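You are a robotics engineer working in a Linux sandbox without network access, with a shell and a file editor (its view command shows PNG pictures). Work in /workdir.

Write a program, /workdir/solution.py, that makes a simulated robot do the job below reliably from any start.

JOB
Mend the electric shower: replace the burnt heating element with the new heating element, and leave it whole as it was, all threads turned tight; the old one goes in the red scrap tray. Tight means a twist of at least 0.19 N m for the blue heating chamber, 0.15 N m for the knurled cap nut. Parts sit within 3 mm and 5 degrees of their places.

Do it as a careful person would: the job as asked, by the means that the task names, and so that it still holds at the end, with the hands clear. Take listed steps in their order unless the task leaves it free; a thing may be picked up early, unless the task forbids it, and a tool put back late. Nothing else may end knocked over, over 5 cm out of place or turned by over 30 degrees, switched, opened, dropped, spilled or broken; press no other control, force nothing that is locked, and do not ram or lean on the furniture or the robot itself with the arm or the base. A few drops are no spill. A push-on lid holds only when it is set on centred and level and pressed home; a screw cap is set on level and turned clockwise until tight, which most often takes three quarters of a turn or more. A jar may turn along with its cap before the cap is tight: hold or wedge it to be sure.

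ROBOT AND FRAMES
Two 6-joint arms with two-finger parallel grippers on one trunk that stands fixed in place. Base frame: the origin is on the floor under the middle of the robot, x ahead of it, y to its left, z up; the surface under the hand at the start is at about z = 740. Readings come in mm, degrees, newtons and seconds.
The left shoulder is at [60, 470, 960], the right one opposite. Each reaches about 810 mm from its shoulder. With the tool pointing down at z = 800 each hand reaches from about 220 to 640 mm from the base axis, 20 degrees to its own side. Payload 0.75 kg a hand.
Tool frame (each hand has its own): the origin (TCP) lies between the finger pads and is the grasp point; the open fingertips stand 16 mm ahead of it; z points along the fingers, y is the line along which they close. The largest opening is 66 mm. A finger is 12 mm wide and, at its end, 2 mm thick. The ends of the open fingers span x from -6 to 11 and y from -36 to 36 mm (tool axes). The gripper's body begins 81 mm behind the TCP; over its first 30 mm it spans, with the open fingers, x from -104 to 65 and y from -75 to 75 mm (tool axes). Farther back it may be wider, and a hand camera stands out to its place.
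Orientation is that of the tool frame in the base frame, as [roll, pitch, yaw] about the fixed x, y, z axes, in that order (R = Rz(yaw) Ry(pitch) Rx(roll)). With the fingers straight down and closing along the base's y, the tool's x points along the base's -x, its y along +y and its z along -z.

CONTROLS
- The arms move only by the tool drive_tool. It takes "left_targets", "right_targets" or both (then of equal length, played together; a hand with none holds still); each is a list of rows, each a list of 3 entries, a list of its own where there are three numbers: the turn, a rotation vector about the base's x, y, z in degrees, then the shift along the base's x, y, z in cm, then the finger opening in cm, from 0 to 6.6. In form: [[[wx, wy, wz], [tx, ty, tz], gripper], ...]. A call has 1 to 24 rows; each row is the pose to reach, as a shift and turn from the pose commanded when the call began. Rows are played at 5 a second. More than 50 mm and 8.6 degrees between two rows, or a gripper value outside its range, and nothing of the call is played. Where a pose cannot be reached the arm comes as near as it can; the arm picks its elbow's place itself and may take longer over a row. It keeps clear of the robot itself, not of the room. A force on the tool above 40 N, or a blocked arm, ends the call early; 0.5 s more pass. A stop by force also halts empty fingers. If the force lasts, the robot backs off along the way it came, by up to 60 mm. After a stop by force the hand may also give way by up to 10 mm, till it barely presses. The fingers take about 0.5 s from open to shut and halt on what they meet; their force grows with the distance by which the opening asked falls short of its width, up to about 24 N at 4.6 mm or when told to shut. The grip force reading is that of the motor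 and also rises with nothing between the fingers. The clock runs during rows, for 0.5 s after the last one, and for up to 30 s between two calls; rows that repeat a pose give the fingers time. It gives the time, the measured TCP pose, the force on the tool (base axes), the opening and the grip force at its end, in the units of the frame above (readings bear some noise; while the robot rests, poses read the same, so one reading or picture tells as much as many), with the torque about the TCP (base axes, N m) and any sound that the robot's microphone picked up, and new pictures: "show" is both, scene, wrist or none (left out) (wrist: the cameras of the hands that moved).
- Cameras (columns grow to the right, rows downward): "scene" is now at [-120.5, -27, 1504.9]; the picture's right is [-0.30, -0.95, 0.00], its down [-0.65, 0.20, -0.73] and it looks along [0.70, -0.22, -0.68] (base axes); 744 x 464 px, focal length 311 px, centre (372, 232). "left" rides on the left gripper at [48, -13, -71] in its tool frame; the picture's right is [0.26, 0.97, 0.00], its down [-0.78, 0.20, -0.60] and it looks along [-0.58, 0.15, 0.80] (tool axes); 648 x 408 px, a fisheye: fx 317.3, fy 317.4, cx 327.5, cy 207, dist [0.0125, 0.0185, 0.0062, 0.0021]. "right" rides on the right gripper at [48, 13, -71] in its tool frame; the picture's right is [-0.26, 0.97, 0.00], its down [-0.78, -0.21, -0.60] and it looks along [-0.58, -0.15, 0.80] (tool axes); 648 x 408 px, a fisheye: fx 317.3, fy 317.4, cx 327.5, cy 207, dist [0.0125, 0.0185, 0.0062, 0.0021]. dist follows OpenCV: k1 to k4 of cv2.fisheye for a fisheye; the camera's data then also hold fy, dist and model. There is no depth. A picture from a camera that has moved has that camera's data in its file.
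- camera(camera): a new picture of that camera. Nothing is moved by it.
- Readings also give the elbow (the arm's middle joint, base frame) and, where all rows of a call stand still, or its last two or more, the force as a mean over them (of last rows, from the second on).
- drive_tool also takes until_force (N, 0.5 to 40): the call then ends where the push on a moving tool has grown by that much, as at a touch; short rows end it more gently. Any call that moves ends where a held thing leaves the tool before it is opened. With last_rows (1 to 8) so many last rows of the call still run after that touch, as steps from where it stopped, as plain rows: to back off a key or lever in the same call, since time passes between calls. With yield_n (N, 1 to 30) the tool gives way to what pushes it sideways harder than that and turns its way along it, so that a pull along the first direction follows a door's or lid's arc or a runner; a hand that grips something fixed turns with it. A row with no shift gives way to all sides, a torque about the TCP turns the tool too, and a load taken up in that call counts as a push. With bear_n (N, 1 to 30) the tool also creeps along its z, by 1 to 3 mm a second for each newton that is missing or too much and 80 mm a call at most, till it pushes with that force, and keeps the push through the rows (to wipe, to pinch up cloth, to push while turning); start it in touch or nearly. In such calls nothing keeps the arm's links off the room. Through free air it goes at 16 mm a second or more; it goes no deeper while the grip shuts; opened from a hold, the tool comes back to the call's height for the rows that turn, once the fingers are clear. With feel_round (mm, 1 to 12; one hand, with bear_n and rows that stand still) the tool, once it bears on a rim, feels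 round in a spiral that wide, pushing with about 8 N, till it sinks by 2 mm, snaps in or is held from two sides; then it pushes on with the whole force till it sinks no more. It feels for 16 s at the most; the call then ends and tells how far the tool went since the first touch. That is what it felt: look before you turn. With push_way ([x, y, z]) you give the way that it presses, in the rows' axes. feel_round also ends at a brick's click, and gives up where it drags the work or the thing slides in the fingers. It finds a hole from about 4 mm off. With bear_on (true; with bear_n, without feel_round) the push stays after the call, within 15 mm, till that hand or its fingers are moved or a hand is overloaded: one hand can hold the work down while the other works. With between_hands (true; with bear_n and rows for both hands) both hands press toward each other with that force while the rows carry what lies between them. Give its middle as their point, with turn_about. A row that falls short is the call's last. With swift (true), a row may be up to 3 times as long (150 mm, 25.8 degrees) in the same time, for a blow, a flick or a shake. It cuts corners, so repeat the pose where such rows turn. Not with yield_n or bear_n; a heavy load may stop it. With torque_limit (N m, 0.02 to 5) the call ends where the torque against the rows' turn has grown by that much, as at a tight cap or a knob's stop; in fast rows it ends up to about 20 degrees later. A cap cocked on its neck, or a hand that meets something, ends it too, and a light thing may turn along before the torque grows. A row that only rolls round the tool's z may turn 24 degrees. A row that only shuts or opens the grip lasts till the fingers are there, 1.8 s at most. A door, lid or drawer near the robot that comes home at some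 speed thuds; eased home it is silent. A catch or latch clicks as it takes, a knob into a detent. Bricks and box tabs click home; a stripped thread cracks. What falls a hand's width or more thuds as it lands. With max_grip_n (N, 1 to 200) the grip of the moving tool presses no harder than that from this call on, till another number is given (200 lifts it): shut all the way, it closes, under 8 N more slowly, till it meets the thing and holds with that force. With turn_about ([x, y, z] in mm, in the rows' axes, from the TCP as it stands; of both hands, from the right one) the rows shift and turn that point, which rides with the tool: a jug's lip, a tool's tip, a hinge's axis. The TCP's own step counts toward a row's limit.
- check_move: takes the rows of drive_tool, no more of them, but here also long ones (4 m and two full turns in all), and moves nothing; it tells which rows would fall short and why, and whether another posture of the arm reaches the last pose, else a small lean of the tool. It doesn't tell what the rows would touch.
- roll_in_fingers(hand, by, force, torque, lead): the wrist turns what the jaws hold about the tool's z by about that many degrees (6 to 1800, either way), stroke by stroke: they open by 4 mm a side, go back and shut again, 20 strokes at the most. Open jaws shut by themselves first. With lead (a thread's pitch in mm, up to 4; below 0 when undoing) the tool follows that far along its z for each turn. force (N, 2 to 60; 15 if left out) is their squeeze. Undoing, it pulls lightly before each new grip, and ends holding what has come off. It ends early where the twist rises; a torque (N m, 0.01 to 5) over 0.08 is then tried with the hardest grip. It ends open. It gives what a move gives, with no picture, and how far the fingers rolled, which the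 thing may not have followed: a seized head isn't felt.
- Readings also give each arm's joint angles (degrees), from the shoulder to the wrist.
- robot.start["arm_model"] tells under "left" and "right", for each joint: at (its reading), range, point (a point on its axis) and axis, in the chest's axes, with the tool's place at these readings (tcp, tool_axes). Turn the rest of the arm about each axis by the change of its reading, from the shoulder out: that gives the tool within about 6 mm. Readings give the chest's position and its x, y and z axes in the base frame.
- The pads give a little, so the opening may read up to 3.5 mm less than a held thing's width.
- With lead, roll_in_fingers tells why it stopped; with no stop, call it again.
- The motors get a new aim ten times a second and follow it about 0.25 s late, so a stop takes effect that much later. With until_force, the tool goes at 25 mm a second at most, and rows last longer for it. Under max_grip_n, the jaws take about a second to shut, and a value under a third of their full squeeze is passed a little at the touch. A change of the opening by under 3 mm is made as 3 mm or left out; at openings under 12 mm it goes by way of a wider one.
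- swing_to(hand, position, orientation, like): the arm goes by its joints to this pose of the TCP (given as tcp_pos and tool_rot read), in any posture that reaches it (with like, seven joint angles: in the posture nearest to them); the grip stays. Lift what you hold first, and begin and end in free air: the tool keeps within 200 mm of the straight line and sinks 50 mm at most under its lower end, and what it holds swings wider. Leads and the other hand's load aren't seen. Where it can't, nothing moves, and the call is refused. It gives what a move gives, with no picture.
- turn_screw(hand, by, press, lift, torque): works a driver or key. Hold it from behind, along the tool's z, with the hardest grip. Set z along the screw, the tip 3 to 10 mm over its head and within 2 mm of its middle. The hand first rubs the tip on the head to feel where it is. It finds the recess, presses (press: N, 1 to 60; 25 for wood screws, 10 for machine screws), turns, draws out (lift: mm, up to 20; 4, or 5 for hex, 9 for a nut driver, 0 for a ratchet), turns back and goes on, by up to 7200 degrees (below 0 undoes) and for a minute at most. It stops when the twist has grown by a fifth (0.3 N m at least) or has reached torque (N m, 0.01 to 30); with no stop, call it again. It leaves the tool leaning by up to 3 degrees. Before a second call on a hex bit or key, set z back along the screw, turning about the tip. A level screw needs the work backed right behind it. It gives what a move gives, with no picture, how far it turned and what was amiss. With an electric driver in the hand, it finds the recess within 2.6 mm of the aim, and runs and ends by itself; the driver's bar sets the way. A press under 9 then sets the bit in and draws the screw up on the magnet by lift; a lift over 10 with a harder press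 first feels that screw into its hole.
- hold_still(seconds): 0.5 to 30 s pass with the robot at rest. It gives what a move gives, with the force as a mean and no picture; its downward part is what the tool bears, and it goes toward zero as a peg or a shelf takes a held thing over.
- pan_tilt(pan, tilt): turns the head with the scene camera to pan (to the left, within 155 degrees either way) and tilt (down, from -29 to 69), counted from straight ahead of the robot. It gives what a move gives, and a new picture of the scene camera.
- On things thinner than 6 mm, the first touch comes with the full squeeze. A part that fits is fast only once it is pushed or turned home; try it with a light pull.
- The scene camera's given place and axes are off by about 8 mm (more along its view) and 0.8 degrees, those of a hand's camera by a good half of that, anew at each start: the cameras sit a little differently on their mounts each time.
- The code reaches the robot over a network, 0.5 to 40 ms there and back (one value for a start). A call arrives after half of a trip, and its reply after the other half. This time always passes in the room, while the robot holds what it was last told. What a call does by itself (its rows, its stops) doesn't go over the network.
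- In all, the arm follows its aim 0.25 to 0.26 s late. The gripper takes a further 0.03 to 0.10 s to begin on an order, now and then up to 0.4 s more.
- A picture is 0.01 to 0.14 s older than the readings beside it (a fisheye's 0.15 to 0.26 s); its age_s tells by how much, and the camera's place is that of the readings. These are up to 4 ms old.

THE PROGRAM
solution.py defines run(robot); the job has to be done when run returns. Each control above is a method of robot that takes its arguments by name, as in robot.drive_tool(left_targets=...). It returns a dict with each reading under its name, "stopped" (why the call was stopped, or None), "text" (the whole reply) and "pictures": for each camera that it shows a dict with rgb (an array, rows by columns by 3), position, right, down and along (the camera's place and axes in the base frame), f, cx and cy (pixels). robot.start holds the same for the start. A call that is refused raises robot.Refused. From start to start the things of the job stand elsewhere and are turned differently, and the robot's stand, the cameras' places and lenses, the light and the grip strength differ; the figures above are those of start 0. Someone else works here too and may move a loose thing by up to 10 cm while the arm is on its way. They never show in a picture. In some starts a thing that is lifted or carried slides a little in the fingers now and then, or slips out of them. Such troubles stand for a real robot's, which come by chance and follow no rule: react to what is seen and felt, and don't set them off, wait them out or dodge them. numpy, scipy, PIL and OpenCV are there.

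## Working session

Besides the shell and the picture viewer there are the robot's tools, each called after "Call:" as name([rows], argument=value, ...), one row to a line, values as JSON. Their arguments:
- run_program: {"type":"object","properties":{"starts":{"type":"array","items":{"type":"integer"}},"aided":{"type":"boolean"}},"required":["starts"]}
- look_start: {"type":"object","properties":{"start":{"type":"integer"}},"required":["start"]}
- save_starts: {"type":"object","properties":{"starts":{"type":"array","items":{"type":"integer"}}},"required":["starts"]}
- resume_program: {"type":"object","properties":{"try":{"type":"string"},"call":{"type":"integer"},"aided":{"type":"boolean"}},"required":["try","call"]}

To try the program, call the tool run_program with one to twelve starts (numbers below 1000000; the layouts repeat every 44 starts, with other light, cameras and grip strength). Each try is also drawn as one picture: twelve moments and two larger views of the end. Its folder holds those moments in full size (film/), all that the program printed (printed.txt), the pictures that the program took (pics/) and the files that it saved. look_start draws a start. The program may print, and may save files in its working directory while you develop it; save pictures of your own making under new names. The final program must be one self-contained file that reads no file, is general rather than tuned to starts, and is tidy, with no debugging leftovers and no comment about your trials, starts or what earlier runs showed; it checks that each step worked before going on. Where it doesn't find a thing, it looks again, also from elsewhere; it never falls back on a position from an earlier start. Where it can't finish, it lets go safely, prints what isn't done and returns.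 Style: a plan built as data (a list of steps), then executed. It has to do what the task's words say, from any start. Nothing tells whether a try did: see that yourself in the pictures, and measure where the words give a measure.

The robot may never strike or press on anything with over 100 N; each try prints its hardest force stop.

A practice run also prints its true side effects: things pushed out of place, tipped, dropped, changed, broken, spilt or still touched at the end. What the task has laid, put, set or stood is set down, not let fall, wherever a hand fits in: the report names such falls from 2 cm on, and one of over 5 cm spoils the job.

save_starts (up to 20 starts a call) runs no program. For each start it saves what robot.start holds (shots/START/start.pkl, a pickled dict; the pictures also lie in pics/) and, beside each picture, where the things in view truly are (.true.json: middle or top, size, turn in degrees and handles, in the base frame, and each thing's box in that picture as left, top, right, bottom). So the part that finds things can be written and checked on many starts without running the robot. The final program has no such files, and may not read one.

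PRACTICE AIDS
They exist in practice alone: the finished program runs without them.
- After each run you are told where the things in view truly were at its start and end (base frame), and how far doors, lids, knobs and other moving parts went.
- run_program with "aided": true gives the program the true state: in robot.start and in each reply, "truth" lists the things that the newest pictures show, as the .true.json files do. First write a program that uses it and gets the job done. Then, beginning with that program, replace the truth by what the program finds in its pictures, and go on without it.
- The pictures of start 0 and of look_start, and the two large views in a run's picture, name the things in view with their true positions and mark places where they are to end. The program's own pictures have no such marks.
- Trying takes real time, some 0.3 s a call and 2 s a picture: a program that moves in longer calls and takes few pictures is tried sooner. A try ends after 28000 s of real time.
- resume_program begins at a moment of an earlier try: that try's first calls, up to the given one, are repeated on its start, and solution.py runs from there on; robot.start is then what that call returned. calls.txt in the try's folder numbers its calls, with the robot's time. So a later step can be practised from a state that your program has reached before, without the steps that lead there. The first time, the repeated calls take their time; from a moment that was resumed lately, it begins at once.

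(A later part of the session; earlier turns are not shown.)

View /workdir/m.png

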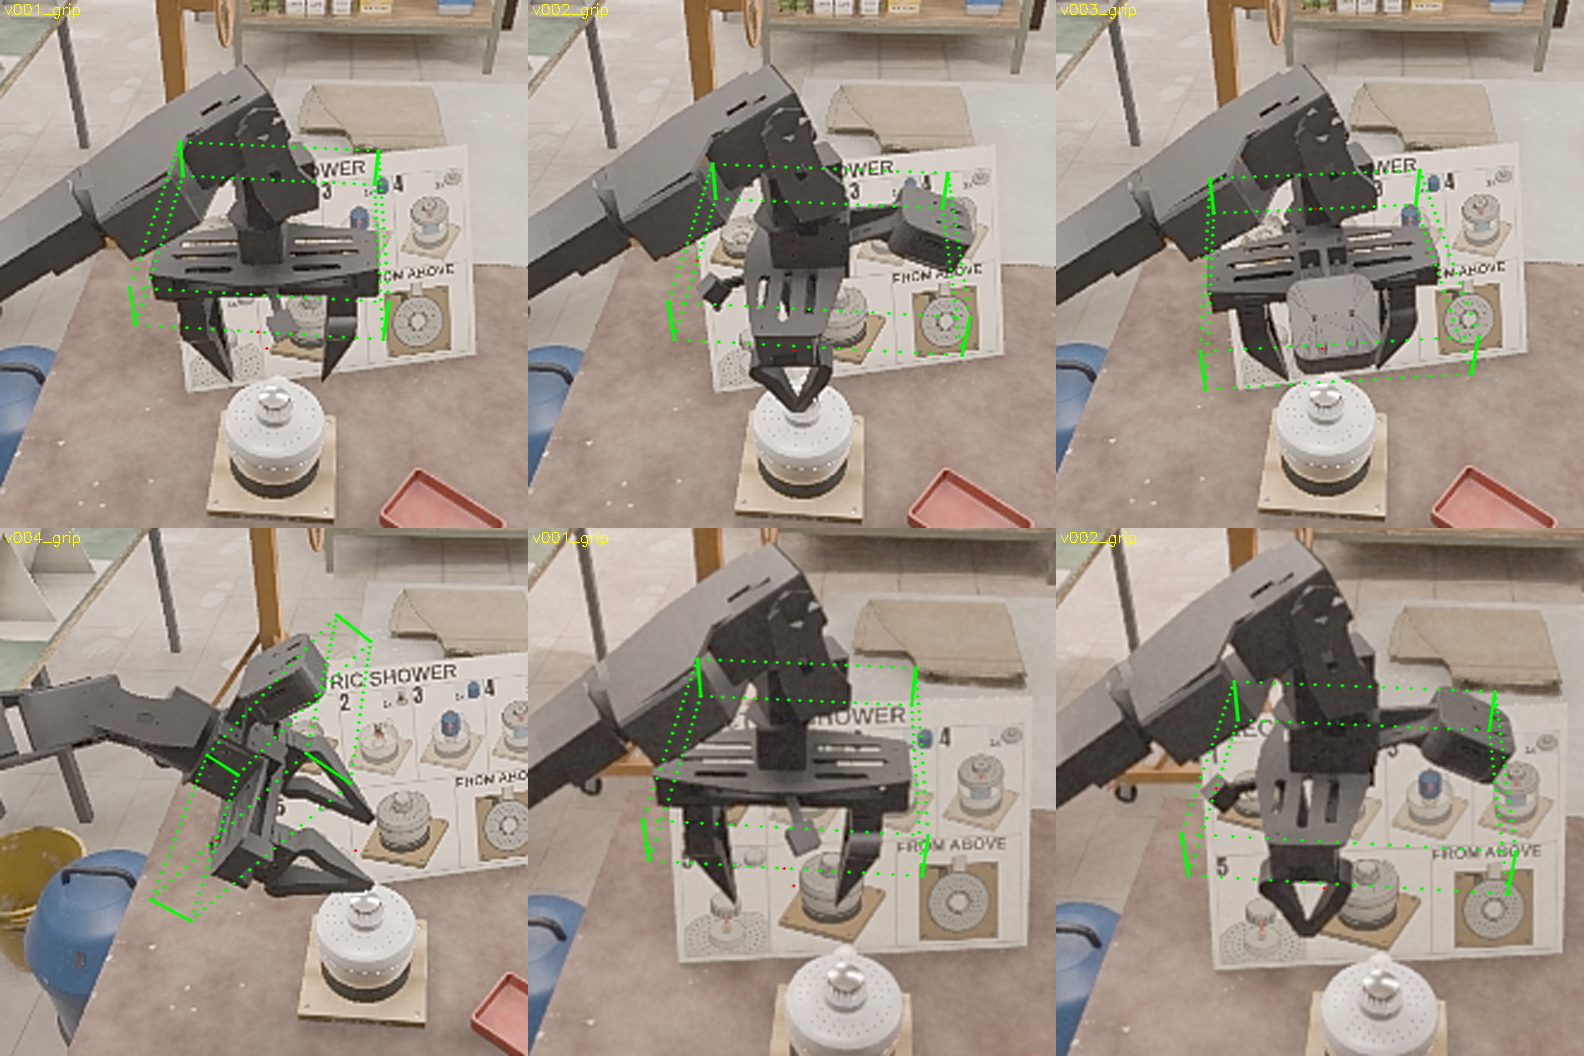

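```bash
cd /workdir && ls && wc -l src/*.py *.py && cat mk.sh && cat src/a_geom.py src/b_arm.py
```

```text
a1.py
a2.py
a3.py
a4.py
a5.py
cal1.pkl
e1.py
e10.py
e11.py
e12.py
e2.py
e3.py
e4.py
e5.py
e6.py
e7.py
e8.py
e9.py
ex.py
ex2.py
geo.py
lib0.py
m.png
m1.png
mk.sh
mont.py
pics
pp.py
runs
shots
solution.py
src
start0
t1.py
tab.py
tools.py
vw.py
  149 src/a_geom.py
  191 src/b_arm.py
   85 src/c_plate.py
  102 src/d_shapes.py
   41 src/dbg.py
   10 a1.py
   41 a2.py
   17 a3.py
   17 a4.py
    9 a5.py
   11 e1.py
   36 e10.py
   45 e11.py
   37 e12.py
   16 e2.py
   27 e3.py
   16 e4.py
   15 e5.py
   10 e6.py
   20 e7.py
   20 e8.py
   34 e9.py
   33 ex.py
   28 ex2.py
   77 geo.py
   42 lib0.py
   10 mont.py
    9 pp.py
  564 solution.py
    7 t1.py
   10 tab.py
   66 tools.py
   14 vw.py
 1809 total
#!/bin/bash
cat src/[a-c]_*.py src/dbg.py "$@" > solution.py
from functools import cached_property

import cv2
import numpy as np
from numpy.linalg import inv, norm
from scipy import ndimage
from scipy.optimize import least_squares
from scipy.spatial import cKDTree
from scipy.spatial.transform import Rotation

UP = np.array([0.0, 0.0, 1.0])
DOWN = np.diag([-1.0, 1.0, -1.0])


class Trouble(Exception):
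    """A step did not work."""


# ---------------------------------------------------------------- geometry (mm, degrees)

def turn(vector):
    return Rotation.from_rotvec(np.array(vector, float), degrees=True).as_matrix()


def turn_of(matrix):
    return Rotation.from_matrix(matrix).as_rotvec(degrees=True)


def rot_y(angle):
    c, s = np.cos(np.radians(angle)), np.sin(np.radians(angle))
    return np.array([[c, 0, s], [0, 1.0, 0], [-s, 0, c]])


def rot_z(angle):
    c, s = np.cos(np.radians(angle)), np.sin(np.radians(angle))
    return np.array([[c, -s, 0], [s, c, 0], [0, 0, 1.0]])


def frame(rotation=np.eye(3), place=(0, 0, 0)):
    pose = np.eye(4)
    pose[:3, :3], pose[:3, 3] = rotation, place
    return pose


def frame_of(six):
    return frame(turn(six[3:6]), six[:3])


def six_of(pose):
    return np.r_[pose[:3, 3], turn_of(pose[:3, :3])]


def carry(pose, points):
    return np.asarray(points, float) @ pose[:3, :3].T + pose[:3, 3]


def shifted(pose, shift):
    return frame(pose[:3, :3], pose[:3, 3] + shift)


def raised(pose, height):
    return shifted(pose, height * UP)


def gap(pose, goal):
    """Shift and turn from one pose to another, in base axes."""
    return np.r_[goal[:3, 3] - pose[:3, 3], turn_of(goal[:3, :3] @ pose[:3, :3].T)]


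def heading(vector):
    return np.degrees(np.arctan2(vector[1], vector[0]))


def wrap(angle, period=360.0):
    return (angle + period / 2) % period - period / 2


def unit(vector):
    return np.asarray(vector, float) / norm(vector)


def level(angle):
    return rot_z(angle)[:, 0]


def slope(pose):
    """Angle between a pose's z and the vertical line."""
    return np.degrees(np.arccos(min(1.0, abs(pose[2, 2]))))


# ---------------------------------------------------------------- pictures

class View:
    """A picture with its lens and the best known pose of its camera."""

    def __init__(self, picture, pose=None):
        self.rgb = picture["rgb"]
        self.focal = np.array([picture["f"], picture.get("fy", picture["f"])])
        self.centre = np.array([picture["cx"], picture["cy"]])
        self.dist = picture.get("dist")
        u, _, v = np.linalg.svd(np.c_[picture["right"], picture["down"], picture["along"]])
        self.given = frame(u @ v, picture["position"])
        self.pose = self.given if pose is None else pose
        self.tool = self.width = self.joints = None

    @cached_property
    def tones(self):
        return cv2.GaussianBlur(np.log(self.rgb.astype(np.float32) + 25), (0, 0), 0.8)

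    def bend(self, angle):
        k, square = self.dist, angle * angle
        return angle * (1 + square * (k[0] + square * (k[1] + square * (k[2] + square * k[3]))))

    def pixels(self, points, pose=None):
        pose = self.pose if pose is None else pose
        local = (np.asarray(points, float) - pose[:3, 3]) @ pose[:3, :3]
        if self.dist is None:
            return local[..., :2] / np.maximum(local[..., 2:], 1e-3) * self.focal + self.centre
        side = np.hypot(local[..., 0], local[..., 1]) + 1e-9
        scale = self.bend(np.arctan2(side, local[..., 2])) / side
        return local[..., :2] * scale[..., None] * self.focal + self.centre

    def rays(self, pixels):
        flat = (np.asarray(pixels, float) - self.centre) / self.focal
        side = norm(flat, axis=-1, keepdims=True) + 1e-9
        if self.dist is None:
            angle = np.arctan(side)
        else:
            angles = np.linspace(0, 1.6, 801)
            angle = np.interp(side, self.bend(angles), angles)
        return np.concatenate([flat / side * np.sin(angle), np.cos(angle)], -1) @ self.pose[:3, :3].T

    def on_level(self, pixels, height):
        rays = self.rays(pixels)
        return self.pose[:3, 3] + rays * (height - self.pose[2, 3]) / np.minimum(rays[..., 2:], -1e-3)

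    def shows(self, pixels, margin=2):
        rows, columns = self.rgb.shape[:2]
        return ((pixels >= margin) & (pixels <= np.array([columns, rows]) - 1 - margin)).all(-1)


def sample(image, pixels):
    """Image values at an array of pixel places."""
    flat = np.asarray(pixels, np.float32).reshape(-1, 2)
    padded = np.resize(flat, (-(-len(flat) // 1024), 1024, 2))
    values = cv2.remap(image, padded, None, cv2.INTER_LINEAR, borderMode=cv2.BORDER_REPLICATE)
    return values.reshape((-1,) + image.shape[2:])[:len(flat)].reshape(np.shape(pixels)[:-1] + image.shape[2:])


# ---------------------------------------------------------------- arms

SIDE = {"left": -1, "right": 1}
UPPER_ARM, FOREARM, HAND = np.array([60.0, 0.0, 300.0]), 300.0, 199.7
JOINT_LOW = np.array([-170, -100, 14, -170, -100, -168.0])
JOINT_HIGH = np.array([170, 67, 170, 170, 121, 168.0])
# Friction leaves a joint at its command plus one of these, by the way it last moved.
LAG_RISING = np.array([-0.12, 0.30, -0.05, -0.15, -0.15, -0.22])
LAG_FALLING = np.array([0.17, 2.00, 0.70, 0.22, 0.30, 0.18])
OPEN = 66.0


def shoulder(hand):
    return np.array([60.0, -470.0 * SIDE[hand], 960.0])


def forward(hand, joints, jacobian=False):
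    """Tool pose at these joint angles; on request also its change per degree of each joint."""
    side, base = SIDE[hand], shoulder(hand)
    waist = rot_z(side * joints[0])
    upper = waist @ rot_y(joints[1])
    fore = upper @ rot_y(joints[2])
    rolled = fore @ rot_z(side * joints[3])
    bent = rolled @ rot_y(joints[4])
    elbow = base + upper @ UPPER_ARM
    wrist = elbow + fore[:, 2] * FOREARM
    pose = frame(bent @ rot_z(side * joints[5]), wrist + bent[:, 2] * HAND)
    if not jacobian:
        return pose
    axes = np.array([side * UP, waist[:, 1], waist[:, 1], side * fore[:, 2], rolled[:, 1], side * bent[:, 2]])
    levers = pose[:3, 3] - np.array([base, base, elbow, wrist, wrist, wrist])
    return pose, np.vstack([np.radians(np.cross(axes, levers)).T, axes.T])


def inverse(hand, pose, near=None):
    """Joint angles for a tool pose (elbow up, wrist unflipped), or None if it is out of reach."""
    side = SIDE[hand]
    wrist = pose[:3, 3] - pose[:3, 2] * HAND - shoulder(hand)
    span, upper = norm(wrist), norm(UPPER_ARM)
    if not 150 < span < upper + FOREARM - 0.5:
        return None
    crook = np.degrees(np.arctan2(UPPER_ARM[0], UPPER_ARM[2]))
    at_shoulder = np.degrees(np.arccos((upper ** 2 + span ** 2 - FOREARM ** 2) / (2 * upper * span)))
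    at_elbow = np.degrees(np.arccos((span ** 2 - upper ** 2 - FOREARM ** 2) / (2 * upper * FOREARM)))
    lift, bend = np.degrees(np.arccos(wrist[2] / span)) - at_shoulder - crook, at_elbow + crook
    rest = (rot_z(heading(wrist)) @ rot_y(lift + bend)).T @ pose[:3, :3]
    joints = np.array([side * heading(wrist), lift, bend, side * heading(rest[:, 2]),
                       np.degrees(np.arccos(np.clip(rest[2, 2], -1, 1))),
                       side * np.degrees(np.arctan2(rest[2, 1], -rest[2, 0]))])
    return joints if near is None else near + wrap(joints - near)


class Arm:
    """One arm: its readings, its calibration, and moves that make up for joint friction."""

    def __init__(self, robot, hand):
        self.robot, self.hand = robot, hand
        self.offsets = np.zeros(6)
        self.take(robot.start)
        self.given_mount = inv(forward(hand, self.joints)) @ View(robot.start["pictures"][hand]).given
        self.mount = self.given_mount
        self.command = self.joints - (LAG_RISING + LAG_FALLING) / 2
        self.opening = OPEN

    def take(self, reply):
        """Keep a reply's readings; the tool pose refines the coarsely rounded joint angles."""
        self.reply = reply
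        read = lambda name: np.array(reply[f"{self.hand}_{name}"], float)
        joints = np.delete(read("joint angles"), 2)
        pose, jacobian = forward(self.hand, joints, True)
        tool = frame(Rotation.from_euler("xyz", read("tool_rot"), degrees=True).as_matrix(), read("tcp_pos"))
        weights = np.repeat([0.4, 0.7], 3)
        self.joints = joints + np.linalg.lstsq(np.vstack([jacobian * weights[:, None], np.eye(6)]),
                                               np.r_[gap(pose, tool) * weights, np.zeros(6)], rcond=None)[0]
        self.force, self.torque, self.width = read("force"), read("ft_torque"), float(read("grip_width"))
        return reply

    @property
    def pose(self):
        return forward(self.hand, self.joints + self.offsets)

    def solve(self, pose, near=None):
        """Joint readings at which the tool truly has this pose, or None."""
        joints = inverse(self.hand, pose, None if near is None else near + self.offsets)
        if joints is None:
            return None
        joints = joints - self.offsets
        return joints if (joints > JOINT_LOW).all() and (joints < JOINT_HIGH).all() else None

    def facing(self, place, roll=0.0, lean=0.0):
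        """Tool pose at a place, pointing down; leaning outward and rolled as seen from the shoulder."""
        bearing = heading(np.asarray(place) - shoulder(self.hand))
        return frame(rot_z(bearing) @ rot_y(-lean) @ rot_z(roll) @ DOWN, place)

    def play(self, commands, opening=None, **options):
        """Send commanded joint angles as rows."""
        if opening is not None:
            self.opening = float(np.clip(opening, 0, OPEN))
        reply = None
        for first in range(0, len(commands), 24):
            part, start = commands[first:first + 24], forward(self.hand, self.command)
            steps = [gap(start, forward(self.hand, joints)) for joints in part]
            rows = [[step[3:].tolist(), (step[:3] / 10).tolist(), self.opening / 10] for step in steps]
            reply = self.take(self.robot.drive_tool(**{f"{self.hand}_targets": rows}, **options))
            self.command = part[-1].copy()
            if reply["stopped"]:
                break
        return reply

    def with_slack(self, path):
        """Commands under which the joints follow a path in spite of their friction."""
        commands, last, command = [], self.joints, self.command
        for joints in path:
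            moves = np.abs(joints - last) > 0.04
            command = np.where(moves, joints - np.where(joints > last, LAG_RISING, LAG_FALLING), command)
            last = np.where(moves, joints, last)
            commands.append(command)
        return commands

    def paced(self, commands, step=45.0, swing=8.0):
        """The same commands with rows put in between wherever a step is too long."""
        rows, last = [], self.command
        for command in commands:
            change = gap(forward(self.hand, last), forward(self.hand, command))
            count = int(max(norm(change[:3]) / step, norm(change[3:]) / swing)) + 1
            rows += [last + (command - last) * (i + 1) / count for i in range(count)]
            last = command
        return rows

    def line(self, goal, step):
        """Joint angles that take the tool along the straight line to a goal."""
        start, end, path = self.pose[:3, 3], self.solve(goal), []
        if end is not None:
            count = int(max(norm(goal[:3, 3] - start) / step, np.abs(end - self.joints).max() / 7.5)) + 1
            for share in np.arange(1, count + 1) / count:
                joints = self.joints + (end - self.joints) * share
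                axes = forward(self.hand, joints + self.offsets)[:3, :3]
                path.append(self.solve(frame(axes, start + (goal[:3, 3] - start) * share), joints))
        if end is None or any(joints is None for joints in path):
            raise Trouble(f"the {self.hand} arm cannot reach {goal[:3, 3].round()}")
        return path

    def follow(self, path, rest=1, free=True, **options):
        """Run along joint angles. In free air, learn where each joint now stands in its slack."""
        before = self.joints
        rows = self.paced(self.with_slack(path))
        reply = self.play(rows + rows[-1:] * rest, **options)
        if free:
            last = path[-1] - ([before] + path)[max(0, len(path) - 3)]
            lag = np.clip(self.joints - self.command, LAG_RISING, LAG_FALLING)
            moved = (np.abs(self.joints - before) > 0.08) & (np.abs(last) > 0.04) & (not reply["stopped"])
            self.command = self.joints - np.where(moved, np.where(last > 0, LAG_RISING, LAG_FALLING), lag)
        return reply

    def move(self, goal, step=35.0, **options):
        return self.follow(self.line(goal, step), **options)

    def settle(self, goal, sideways=0.9, upright=1.5, tries=8):
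        """Correct the pose until the tool stands at the goal; the last sideways bit is the wrist's."""
        for _ in range(tries):
            miss = gap(self.pose, goal)
            if abs(miss[2]) > upright or norm(miss[:2]) > 2.5 or norm(miss[3:]) > 0.9:
                self.move(goal)
            elif norm(miss[:2]) > sideways:
                jacobian = forward(self.hand, self.joints + self.offsets, True)[1]
                nudge = np.linalg.lstsq(jacobian[np.ix_([0, 1, 5], [3, 4, 5])], miss[[0, 1, 5]], rcond=0.02)[0]
                self.follow([self.joints + np.r_[0, 0, 0, nudge]])
            else:
                break

    def grip(self, opening, **options):
        """Set the fingers with the arm at rest; gives the width that they stop at."""
        self.play([self.command] * 2, opening, **options)
        return self.width

    def wait(self, seconds=0.5):
        return self.take(self.robot.hold_still(seconds=seconds))

    def look(self):
        """A picture from the hand, taken at rest."""
        for _ in range(3):
            before = self.pose
            self.play([self.command])
            if norm(gap(before, self.pose)[:3]) < 0.7:
                break
        view = View(self.robot.camera(camera=self.hand)["pictures"][self.hand], self.pose @ self.mount)
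        view.hand, view.joints, view.width = self.hand, self.joints, self.width
        keep(view, self)  # DEBUG
        return view
```

```bash
cd /workdir && cat src/c_plate.py src/d_shapes.py src/dbg.py
```

```text
# ---------------------------------------------------------------- the spray plate's holes

BENCH = 740.0
RINGS = ((29.0, 18), (37.0, 24), (45.0, 30))
HOLES = np.array([[radius * np.sin(a), radius * np.cos(a), (45 - radius) * 0.023]
                  for radius, count in RINGS for a in np.arange(count) * 2 * np.pi / count])
HOLES_HIGH = 845.0


def dark_dots(rgb):
    """Middles of small dark spots on a light ground."""
    grey = cv2.GaussianBlur(rgb.astype(np.float32).mean(2), (0, 0), 0.8)
    ground = cv2.morphologyEx(grey, cv2.MORPH_CLOSE, cv2.getStructuringElement(cv2.MORPH_ELLIPSE, (11, 11)))
    depth = (ground - grey) / np.maximum(ground, 30)
    labels, _ = ndimage.label(depth > 0.07)
    dots = []
    for number, box in enumerate(ndimage.find_objects(labels), 1):
        spot = labels[box] == number
        if max(spot.shape) > 12 or spot.sum() < max(3, 0.5 * spot.size):
            continue
        weight = (depth[box] - 0.07) * spot
        if weight.max() > 0.04 and ground[box].mean() > 90:
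            row, column = ndimage.center_of_mass(weight)
            dots.append((box[1].start + column, box[0].start + row))
    return np.array(dots).reshape(-1, 2)


def find_plate(view, near, reach):
    """Pose of the plate's holes (turn known up to 60 degrees) within reach of a place, or None."""
    dots = dark_dots(view.rgb)
    flat = view.on_level(dots, near[2])[:, :2] - near[:2]
    half = int(reach) + 56
    inside = (np.abs(flat) < half - 1).all(1)
    dots, flat = dots[inside], flat[inside]
    if len(dots) < 20:
        return None
    votes = np.zeros((2 * half + 1,) * 2, np.float32)
    np.add.at(votes, tuple(np.round(flat + half).astype(int).T), 1)
    radii = np.hypot(*np.mgrid[-56:57, -56:57])
    guesses = []
    for scale in (0.88, 0.92, 0.96, 1.0, 1.04, 1.08, 1.12):
        rings = sum(np.exp(-((radii - radius * scale) / 1.4) ** 2) for radius, _ in RINGS)
        score = cv2.filter2D(votes, -1, (rings - 0.3 * (radii < 54 * scale)).astype(np.float32),
                             borderType=cv2.BORDER_CONSTANT)
        guesses.append((score.max(), scale, np.array(np.unravel_index(score.argmax(), score.shape)) - half))
    tree, eye = cKDTree(HOLES[:, :2]), view.pose[:3, 3]
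    for _, scale, middle in sorted(guesses, key=lambda guess: -guess[0])[:3]:
        local = (flat - middle) / scale
        angle = max(np.arange(-30, 30), key=lambda a: np.exp(-(tree.query(local @ rot_z(a)[:2, :2])[0] / 2) ** 2).sum())
        distance, index = tree.query(local @ rot_z(angle)[:2, :2])
        good = distance < 2.8
        pose = frame(rot_z(angle), eye + (near + np.r_[middle, 0] - eye) / scale)
        for limit in (4.0, 2.5, 1.2, 0.8):
            if good.sum() < 18:
                break
            misfit = lambda six: (view.pixels(carry(pose @ frame_of(six), HOLES[index[good]])) - dots[good]).ravel()
            pose = pose @ frame_of(least_squares(misfit, np.zeros(6), loss="soft_l1", f_scale=limit / 3).x)
            distance, index = cKDTree(view.pixels(carry(pose, HOLES))).query(dots)
            good = distance < limit
        if good.sum() >= 24 and np.median(distance[good]) < 0.35:
            return pose
    return None


def calibrate(arm, sightings):
    """Fit joint offsets and camera mount to (view, plate in the camera's frame) pairs; gives the plate's pose."""
    first = sightings[0][0].pose @ sightings[0][1]

    def plate(values):
        return frame(rot_z(heading(first[:, 0]) + values[15]), np.r_[first[:2, 3], HOLES_HIGH] + values[12:15])

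    def misfit(values):
        mount, parts = frame_of(values[6:12]) @ arm.given_mount, []
        for view, seen in sightings:
            miss = gap(plate(values), forward(arm.hand, view.joints + values[:6]) @ mount @ seen)
            parts.append(np.r_[miss[:3] / 0.3, miss[3:5] / 0.15, wrap(miss[5], 60) / 0.1])
        return np.r_[np.concatenate(parts), values[:6] / [0.5, 1, 1, 3, 2, 2], values[6:9] / 8, values[9:12] / 0.5,
                     values[14] / 3]

    fit = least_squares(misfit, np.zeros(16), loss="soft_l1", f_scale=2.0)
    arm.offsets, arm.mount = fit.x[:6], frame_of(fit.x[6:12]) @ arm.given_mount
    print("cal", fit.x, np.abs(fit.fun[:-13]).max())  # DEBUG
    return plate(fit.x)


# ---------------------------------------------------------------- outlines of the parts

# A shape is a stack of layers (radius or half length, half width or 0 if round, from, to) over its foot.
ELEMENT = ((14.1, 8.1, 0.0, 11.0), (7.0, 0, 11.0, 35.0), (8.9, 0, 35.0, 46.0))
CHAMBER = ((27.6, 0, 0.0, 53.0), (4.8, 0, 53.0, 80.3))
NUT = ((16.1, 0, 17.0, 17.0),)
PLATE = ((57.5, 0, 17.8, 17.8), (21.8, 0, 25.0, 37.0))


def within(shape, points):
    x, y, z = np.moveaxis(points, -1, 0)
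    hit = np.zeros(z.shape, bool)
    for a, b, low, high in shape:
        across = (np.abs(x) < a - 0.1) & (np.abs(y) < b - 0.1) if b else np.hypot(x, y) < a - 0.1
        hit |= across & (z > low - 0.05 * (low > 0)) & (z < high - 0.05)
    return hit


def within_fingers(points, width):
    """Whether points (tool frame) lie in the wedge-shaped fingers."""
    x, y, back = points[..., 0], np.abs(points[..., 1]) - width / 2, 17 - points[..., 2]
    return (back > 0) & (y > 0.5) & (y < 3 + 0.4 * back) & (x > -4 - 0.13 * back) & (x < 9 + 0.27 * back)


def outline(shape, view, pose):
    """Points and directions (in the part's frame) of the edges that a view shows of a part."""
    eye = carry(inv(pose), view.pose[:3, 3])
    points, ways = [], []

    def add_line(start, end):
        count = max(3, int(norm(np.subtract(end, start)) / 1.3))
        points.append(np.linspace(start, end, count + 2)[1:-1])
        ways.append(np.tile(unit(np.subtract(end, start)), (count, 1)))

    for a, b, low, high in shape:
        if b:
            corners = [(a, b), (-a, b), (-a, -b), (a, -b)]
            for corner, following in zip(corners, corners[1:] + corners[:1]):
                add_line((*corner, low), (*following, low))
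                add_line((*corner, high), (*following, high))
        else:
            angles = np.linspace(0, 2 * np.pi, int(min(5 * a, 90)), endpoint=False)
            for height in {low, high}:
                points.append(np.c_[a * np.cos(angles), a * np.sin(angles), np.full(len(angles), height)])
                ways.append(np.c_[-np.sin(angles), np.cos(angles), 0 * angles])
            spread = np.degrees(np.arccos(min(1.0, a / max(norm(eye[:2]), 1e-6))))
            corners = [a * level(heading(eye) + side * spread)[:2] for side in (-1, 1) if spread and high > low]
        for corner in corners:
            add_line((*corner, low), (*corner, high))
    points, ways = np.concatenate(points), np.concatenate(ways)
    sight = (eye - points) / norm(eye - points, axis=1, keepdims=True)
    along = points[:, None] + sight[:, None] * np.geomspace(0.5, 85, 36)[:, None]
    hidden = within(shape, along).any(1)
    if view.tool is not None:
        along = points[:, None] + (eye - points)[:, None] * np.linspace(0, 0.85, 40)[:, None]
        hidden |= within_fingers(carry(inv(view.tool) @ pose, along), view.width).any(1)
    shown = ~hidden & view.shows(view.pixels(carry(pose, points)), 6)
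    return points[shown], ways[shown]


def drawn(view, pose, points, ways):
    """Pixels of edge points, and the direction across the edge at each."""
    pixels = view.pixels(carry(pose, points))
    along = view.pixels(carry(pose, points + 0.3 * ways)) - pixels
    return pixels, along[:, ::-1] * [1, -1] / (norm(along, axis=1, keepdims=True) + 1e-9)


def fit_outline(view, shape, pose, play, reaches=(7, 4, 2.5, 2)):
    """Move a part's pose, by about `play` along and about each base axis, onto the edges of a picture.

    Gives the pose and the share of the outline that lies on an edge."""
    middle, six = carry(pose, [0, 0, shape[-1][3] * 0.7]), np.zeros(6)
    play = np.maximum(play, 1e-3)

    def moved(values):
        return frame(turn(values[3:]) @ pose[:3, :3], middle + values[:3] + turn(values[3:]) @ (pose[:3, 3] - middle))

    for reach in reaches:
        points, ways = outline(shape, view, moved(six))
        if len(points) < 20:
            return pose, 0.0
        pixels, across = drawn(view, moved(six), points, ways)
        steps = np.arange(-reach, reach + 0.01, 0.25)
        places = pixels[:, None] + across[:, None] * steps[:, None]
        change = sample(view.tones, places + 0.6 * across[:, None]) - sample(view.tones, places - 0.6 * across[:, None])
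        strength = norm(change, axis=-1)
        peaks = strength * (strength == ndimage.maximum_filter1d(strength, 5, axis=1))
        peaks[:, [0, -1]] = 0
        best = (np.sqrt(peaks) * np.exp(-(steps / reach) ** 2)).argmax(1)
        found, weight = places[np.arange(len(best)), best], np.minimum(peaks[np.arange(len(best)), best] / 0.12, 1)

        def misses(values):
            return ((view.pixels(carry(moved(values), points)) - found) * across).sum(1)

        def misfit(scaled):
            miss = misses(scaled * play)
            return np.r_[weight * miss / np.sqrt(1 + (miss / (0.3 * reach)) ** 2), 2 * scaled]

        six = least_squares(misfit, six / play, max_nfev=15).x * play
    return moved(six), float(np.mean((np.abs(misses(six)) < 1.0) & (weight > 0.3)))


import pickle, time
SPENT = {}
np.set_printoptions(precision=2, suppress=True, linewidth=220)
KEPT = [0]
TAG = ['']
def keep(view, arm=None):
    KEPT[0] += 1
    d = dict(view.__dict__)
    if arm is not None:
        d.update(offsets=arm.offsets, mount=arm.mount, given_mount=arm.given_mount, truth=arm.reply.get('truth'), t=arm.reply['t'])
    pickle.dump(d, open(f'v{KEPT[0]:03d}_{TAG[0]}.pkl', 'wb'))
def st(a, tag=''):
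    r = a.reply; P = a.pose
    print(f"{tag} t={r['t']} {a.hand} p{P[:3,3]} tilt{P[:2,2]*57.3} yaw{heading(-P[:,0]):.1f} F{a.force} T{a.torque} w{a.width} {r[a.hand+'_finger_force']} lag{a.joints-a.command}", r['stopped'] or '')
def extra(r):
    skip = ('t:', 'left_', 'right_', 'chest', 'head pan', 'left joints', 'right joints')
    return ' | '.join(l for l in r['text'].split('\n') if not l.startswith(skip))
def tru(r, *names):
    for t in r.get('truth') or []:
        if any(n in t['name'] for n in names): print('   truth', t)
class Proxy:
    """Counts calls so that a try can be resumed."""
    def __init__(s, robot): s.robot, s.n, s.start, s.Refused = robot, 0, robot.start, robot.Refused
    def __getattr__(s, name):
        f = getattr(s.robot, name)
        def g(**k):
            t0 = time.time(); r = f(**k); s.n += 1
            e = SPENT.setdefault(name, [0, 0.0]); e[0] += 1; e[1] += round(time.time() - t0, 2)
            return r
        return g
def save_state(name, robot, arms, **k):
    pickle.dump(dict(n=robot.n, kept=KEPT[0], arms={a.hand: {x: y for x, y in a.__dict__.items() if x != 'robot'} for a in arms}, **k), open(f'state_{name}.pkl', 'wb'))
    print('STATE', name, 'call', robot.n)
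def load_state(path, robot):
    d = pickle.load(open(path, 'rb')); robot.n = d['n']; KEPT[0] = d['kept']
    for h, x in d['arms'].items():
        a = Arm.__new__(Arm); a.__dict__.update(x); a.robot = robot; d[h] = a
    return d
def refresh(a, robot, n=None):
    a.take(robot.start); a.command = a.joints - (LAG_RISING + LAG_FALLING) / 2
    if n: robot.n = n
```

```bash
cd /workdir && cat ex.py ex2.py tools.py pp.py
```

```text
def startup(robot):
    a=Arm(robot,'left')
    T={t['name']:t for t in robot.start['truth']}
    c=np.r_[T['knurled cap nut']['centre'][:2],HOLES_HIGH]
    S=[]
    for z,roll,lean,side in ((935,0,0,0),(925,-75,0,0),(925,75,0,0),(925,0,15,0),(925,0,0,18),(925,0,0,-18),(910,0,0,0)):
        G=a.facing(np.r_[c[:2],z],roll,lean); G[:3,:3]=turn(level(heading(c-shoulder('left')))*side)@G[:3,:3]
        a.move(G); v=a.look(); p=find_plate(v,c,30); S.append((v,inv(v.pose)@p))
    P=calibrate(a,S); print(six_of(P))
    return a,P
def roll(a,by,step=22,rest=1,**k):
    n=int(abs(by)/step)+1; c=a.command.copy()
    rows=[c+np.r_[0,0,0,0,0,by*(i+1)/n] for i in range(n)]
    return a.play(rows+rows[-1:]*rest,**k)
def unscrew(a,c,z,width,pitch,strokes=8):
    # left J6 rising = counter-clockwise from above
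    G=a.facing(np.r_[c[:2],z+25],-150); a.grip(min(66,width+16)); a.move(G); a.settle(G)
    for i in range(strokes):
        G=a.facing(np.r_[c[:2],z+i*pitch*300/360],-150); a.move(G,step=8); a.settle(G); st(a,'at')
        a.grip(0); st(a,'grip'); z0=a.pose[2,3]
        if i==0:
            for j in range(4): roll(a,3); st(a,'  break')
            roll(a,288)
        else: roll(a,300)
        st(a,'rolled'); c0=a.command.copy(); z1=a.pose[2,3]
        a.follow(a.line(raised(a.pose,7),3),free=False); st(a,'pull'); tru(a.reply,'nut','chamber')
        if a.pose[2,3]-z1>4: return True
        a.play([c0]); a.grip(min(66,width+16)); roll(a,-300)
def put(a,xy,z,roll_=0,open_=66):
    a.move(raised(a.pose,max(0,940-a.pose[2,3])),step=15)
    a.move(a.facing(np.r_[xy,940],roll_)); a.move(a.facing(np.r_[xy,z+15],roll_)); a.look(); 
    for dz in (8,4,0,-3,-6): a.follow(a.line(a.facing(np.r_[xy,z+dz],roll_),4),free=False); st(a,f'put {z+dz}')
    a.grip(open_); st(a,'open'); a.move(raised(a.pose,60)); a.look(); tru(a.reply,'nut','chamber','plate','burnt'); a.move(raised(a.pose,max(0,940-a.pose[2,3])))
def aim(place, yaw, lean=0.0, flip=False):
    return frame(rot_z(yaw) @ rot_y(-lean) @ rot_z(180*flip) @ DOWN, place)
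MID=(LAG_RISING+LAG_FALLING)/2
def relax(a): a.play([a.joints-MID])
def touch(a, G, depth=8, limit=5, step=1.5):
    for i in range(int(depth/step)+1):
        a.follow(a.line(raised(G,-step*i),4),free=False); st(a,f'  touch {G[2,3]-step*i:.1f}'); e=extra(a.reply)
        if e: print('     ',e)
        if a.force[2]>limit: break
def park(robot,hand):
    b=Arm.__new__(Arm); b.robot=robot; b.hand=hand; b.offsets=np.zeros(6); b.take(robot.start); b.command=b.joints-MID; b.opening=66
    b.move(b.facing(shoulder(hand)+[260,0,120])); return b
def pick(a,G,opening):
    a.grip(opening); a.move(raised(G,25)); a.move(G,step=10); a.settle(G); relax(a); st(a,'at'); a.grip(0); st(a,'grip')
def screw(a,c,z,pitch,strokes,opening,goal,name):
    for i in range(strokes):
        c0=a.command.copy(); span=a.joints[5]+160; n=int(span/15)+1
        a.play([c0-np.r_[0,-pitch*span/360*0.1*(j+1)/n,0,0,0,span*(j+1)/n] for j in range(n)],torque_limit=0.15); st(a,f'stroke {i} J6={a.joints[5]:.0f}'); print('    ',extra(a.reply)); tru(a.reply,name)
        if a.reply['stopped']:
            a.command[5]=a.joints[5]
            for j in range(14):
                roll(a,-3); st(a,f'  tighten J6={a.joints[5]:.1f}'); e=extra(a.reply)
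                if e: print('     ',e)
                if a.torque[2]>goal: break
            tru(a.reply,name); roll(a,3); st(a,'  ease')
            if j<13: a.grip(opening); return
        zz=a.pose[2,3]; a.grip(opening); roll(a,150-a.joints[5],rest=0)
        G=a.facing(np.r_[c[:2],zz],150); a.settle(G); relax(a); a.grip(0); st(a,'regrip')
import sys,glob,os,importlib.util
src=''.join(open(f).read() for f in sorted(glob.glob('/workdir/src/[a-z]_*.py')))+open('/workdir/src/dbg.py').read()
exec(src)
def lv(f):
    d=pickle.load(open(f,'rb')); v=View.__new__(View); v.__dict__.update(d); v.file=f
    if 'tool' not in d: v.tool=forward(v.hand,v.joints+v.offsets)
    return v
def lvs(pat): return [lv(f) for f in sorted(glob.glob(pat))]
def circ(r,z,n=120):
    a=np.arange(n)*2*np.pi/n; return np.c_[r*np.cos(a),r*np.sin(a),np.full(n,float(z))]
def rzmap(items,rs,zs,n=120):
    """items: (view, pose of the axis frame)"""
    M=np.zeros((len(zs),len(rs)));W=M.copy()
    a=np.arange(n)*2*np.pi/n
    for v,P in items:
        g=cv2.GaussianBlur(np.log(v.rgb.astype(np.float32)+20),(0,0),0.7)
        X=np.stack([rs[None,:,None]*np.cos(a)+0*zs[:,None,None],rs[None,:,None]*np.sin(a)+0*zs[:,None,None],zs[:,None,None]+0*rs[None,:,None]+0*a],-1)
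        uv=v.pixels(carry(P,X)); t=np.roll(uv,-1,2)-np.roll(uv,1,2); nn=np.stack([t[...,1],-t[...,0]],-1); nn/=norm(nn,axis=-1,keepdims=True)+1e-9
        d=sample(g,uv+nn*0.7)-sample(g,uv-nn*0.7); d=ndimage.uniform_filter1d(d,7,axis=2,mode='wrap')
        ok=v.shows(uv); M+=(np.minimum(np.abs(d).max(-1),0.06)*ok).sum(2); W+=ok.sum(2)
    return M/np.maximum(W,1)
def showrz(M,rs,zs,out='m.png',k=3):
    im=cv2.applyColorMap(np.uint8(255*np.clip((M-np.percentile(M,20))/(M.max()-np.percentile(M,20)),0,1))[::-1],cv2.COLORMAP_TURBO); im=cv2.resize(im,None,fx=k,fy=k,interpolation=0)
    for r in np.arange(np.ceil(rs[0]/5)*5,rs[-1],5): x=int((r-rs[0])/(rs[1]-rs[0])*k); cv2.putText(im,str(int(r)),(x-6,12),0,0.4,(255,255,255)); cv2.line(im,(x,14),(x,20),(255,255,255))
    for z in np.arange(np.ceil(zs[0]/5)*5,zs[-1],5): y=int((zs[-1]-z)/(zs[1]-zs[0])*k); cv2.putText(im,str(int(z)),(8,y+4),0,0.4,(255,255,255)); cv2.line(im,(0,y),(6,y),(255,255,255))
    cv2.imwrite(out,im)
    mx=(M==ndimage.maximum_filter(M,9)); pk=sorted([(M[i,j],rs[j],zs[i]) for i,j in zip(*np.nonzero(mx))],reverse=True)[:16]
    print(' '.join(f'(r{r:.1f} z{z:.1f} {m:.3f})' for m,r,z in pk))
def draw(v,sets=(),k=1.0,crop=None,flip=True,label=None):
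    im=v.rgb[:,:,::-1].copy(); o=np.zeros(2)
    if crop is not None:
        c,h=crop; x0=int(np.clip(c[0]-h,0,im.shape[1]-2*h)); y0=int(np.clip(c[1]-h,0,im.shape[0]-2*h)); im=im[y0:y0+2*h,x0:x0+2*h]; o=np.array([x0,y0])
    im=cv2.resize(im,None,fx=k,fy=k,interpolation=cv2.INTER_CUBIC if k>=1 else cv2.INTER_AREA)
    for i,X in enumerate(sets):
        X=np.asarray(X); uv=v.pixels(X) if X.shape[-1]==3 else X
        for p in (uv.reshape(-1,2)-o+0.5)*k-0.5:
            if np.abs(p).max()<1e4: cv2.circle(im,(int(round(p[0]*16)),int(round(p[1]*16))),14,[(0,255,0),(0,0,255),(255,0,255),(255,255,0),(0,255,255)][i%5],-1,cv2.LINE_AA,4)
    if flip and v.dist is not None: im=im[::-1,::-1].copy()
    cv2.putText(im,label or os.path.basename(getattr(v,'file','    '))[:-4],(4,14),0,0.5,(0,255,255),1)
    return im
def grid(ims,cols=2,out='m.png'):
    H=max(i.shape[0] for i in ims);W=max(i.shape[1] for i in ims)
    ims=[cv2.copyMakeBorder(i,0,H-i.shape[0],0,W-i.shape[1],0) for i in ims]
    while len(ims)%cols: ims.append(ims[0]*0)
    cv2.imwrite(out,np.vstack([np.hstack(ims[i:i+cols]) for i in range(0,len(ims),cols)]))
if __name__=='__main__':
    grid([draw(lv(f),k=float(sys.argv[2])) for f in sys.argv[3:]],int(sys.argv[1]))
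def start(s): return pickle.load(open(f'/workdir/shots/{s}/start.pkl','rb'))
def truth(s):
    import json
    T={}
    for c in ('scene','left','right'):
        for t in json.load(open(f'/workdir/shots/{s}/pics/000_{c}.true.json'))['things']: T[t['name']]=t
    return T
def plan_view(v,z=740,x=(150,800),y=(-450,600),res=1.5):
    X=np.stack(np.meshgrid(np.arange(x[1],x[0],-res),np.arange(y[1],y[0],-res),[z],indexing='ij'),-1)[:,:,0]
    uv=v.pixels(X); im=sample(v.rgb,uv)*v.shows(uv)[...,None]; im=im[:,:,::-1].astype(np.uint8).copy()
    for gx in range(200,x[1],100): cv2.putText(im,str(gx),(0,int((x[1]-gx)/res)),0,0.4,(0,255,255))
    for gy in range(-400,y[1],100):
        cv2.putText(im,str(gy),(int((y[1]-gy)/res),10),0,0.4,(0,255,255))
        for gx in range(200,x[1],100): cv2.circle(im,(int((y[1]-gy)/res),int((x[1]-gx)/res)),1,(0,255,255),-1)
    return im

def fitdraw(v,shape,pose,k=2.5,h=70,label=None):
    p,w=outline(shape,v,pose); return draw(v,[carry(pose,p)],k=k,crop=(v.pixels(carry(pose,[0,0,shape[-1][3]/2])),h),label=label)
def desc(T): return f"p{T[:3,3]} tilt{T[:2,2]*57.3} yaw{heading(T[:,0]):.1f}"
import sys,re
for l in open(sys.argv[1]):
    l=l.rstrip()
    if not l.strip(): continue
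    m=re.match(r"\s+truth \{'name': '(.*?)', 'centre': (\[.*?\]).*'yaw': (.*?), 'tilt': (.*?),",l)
    if m: l=f"      T {m[1][-8:]} {m[2]} yaw {m[3]} tilt {m[4]}".replace('.0','')
    l=re.sub(r' +',' ',l).replace('[ ','[').replace(' ]',']').replace(' left ',' ')
    if len(sys.argv)>2: l=re.sub(r' lag\[.*?\]','',l)
    print(l[:260])
```

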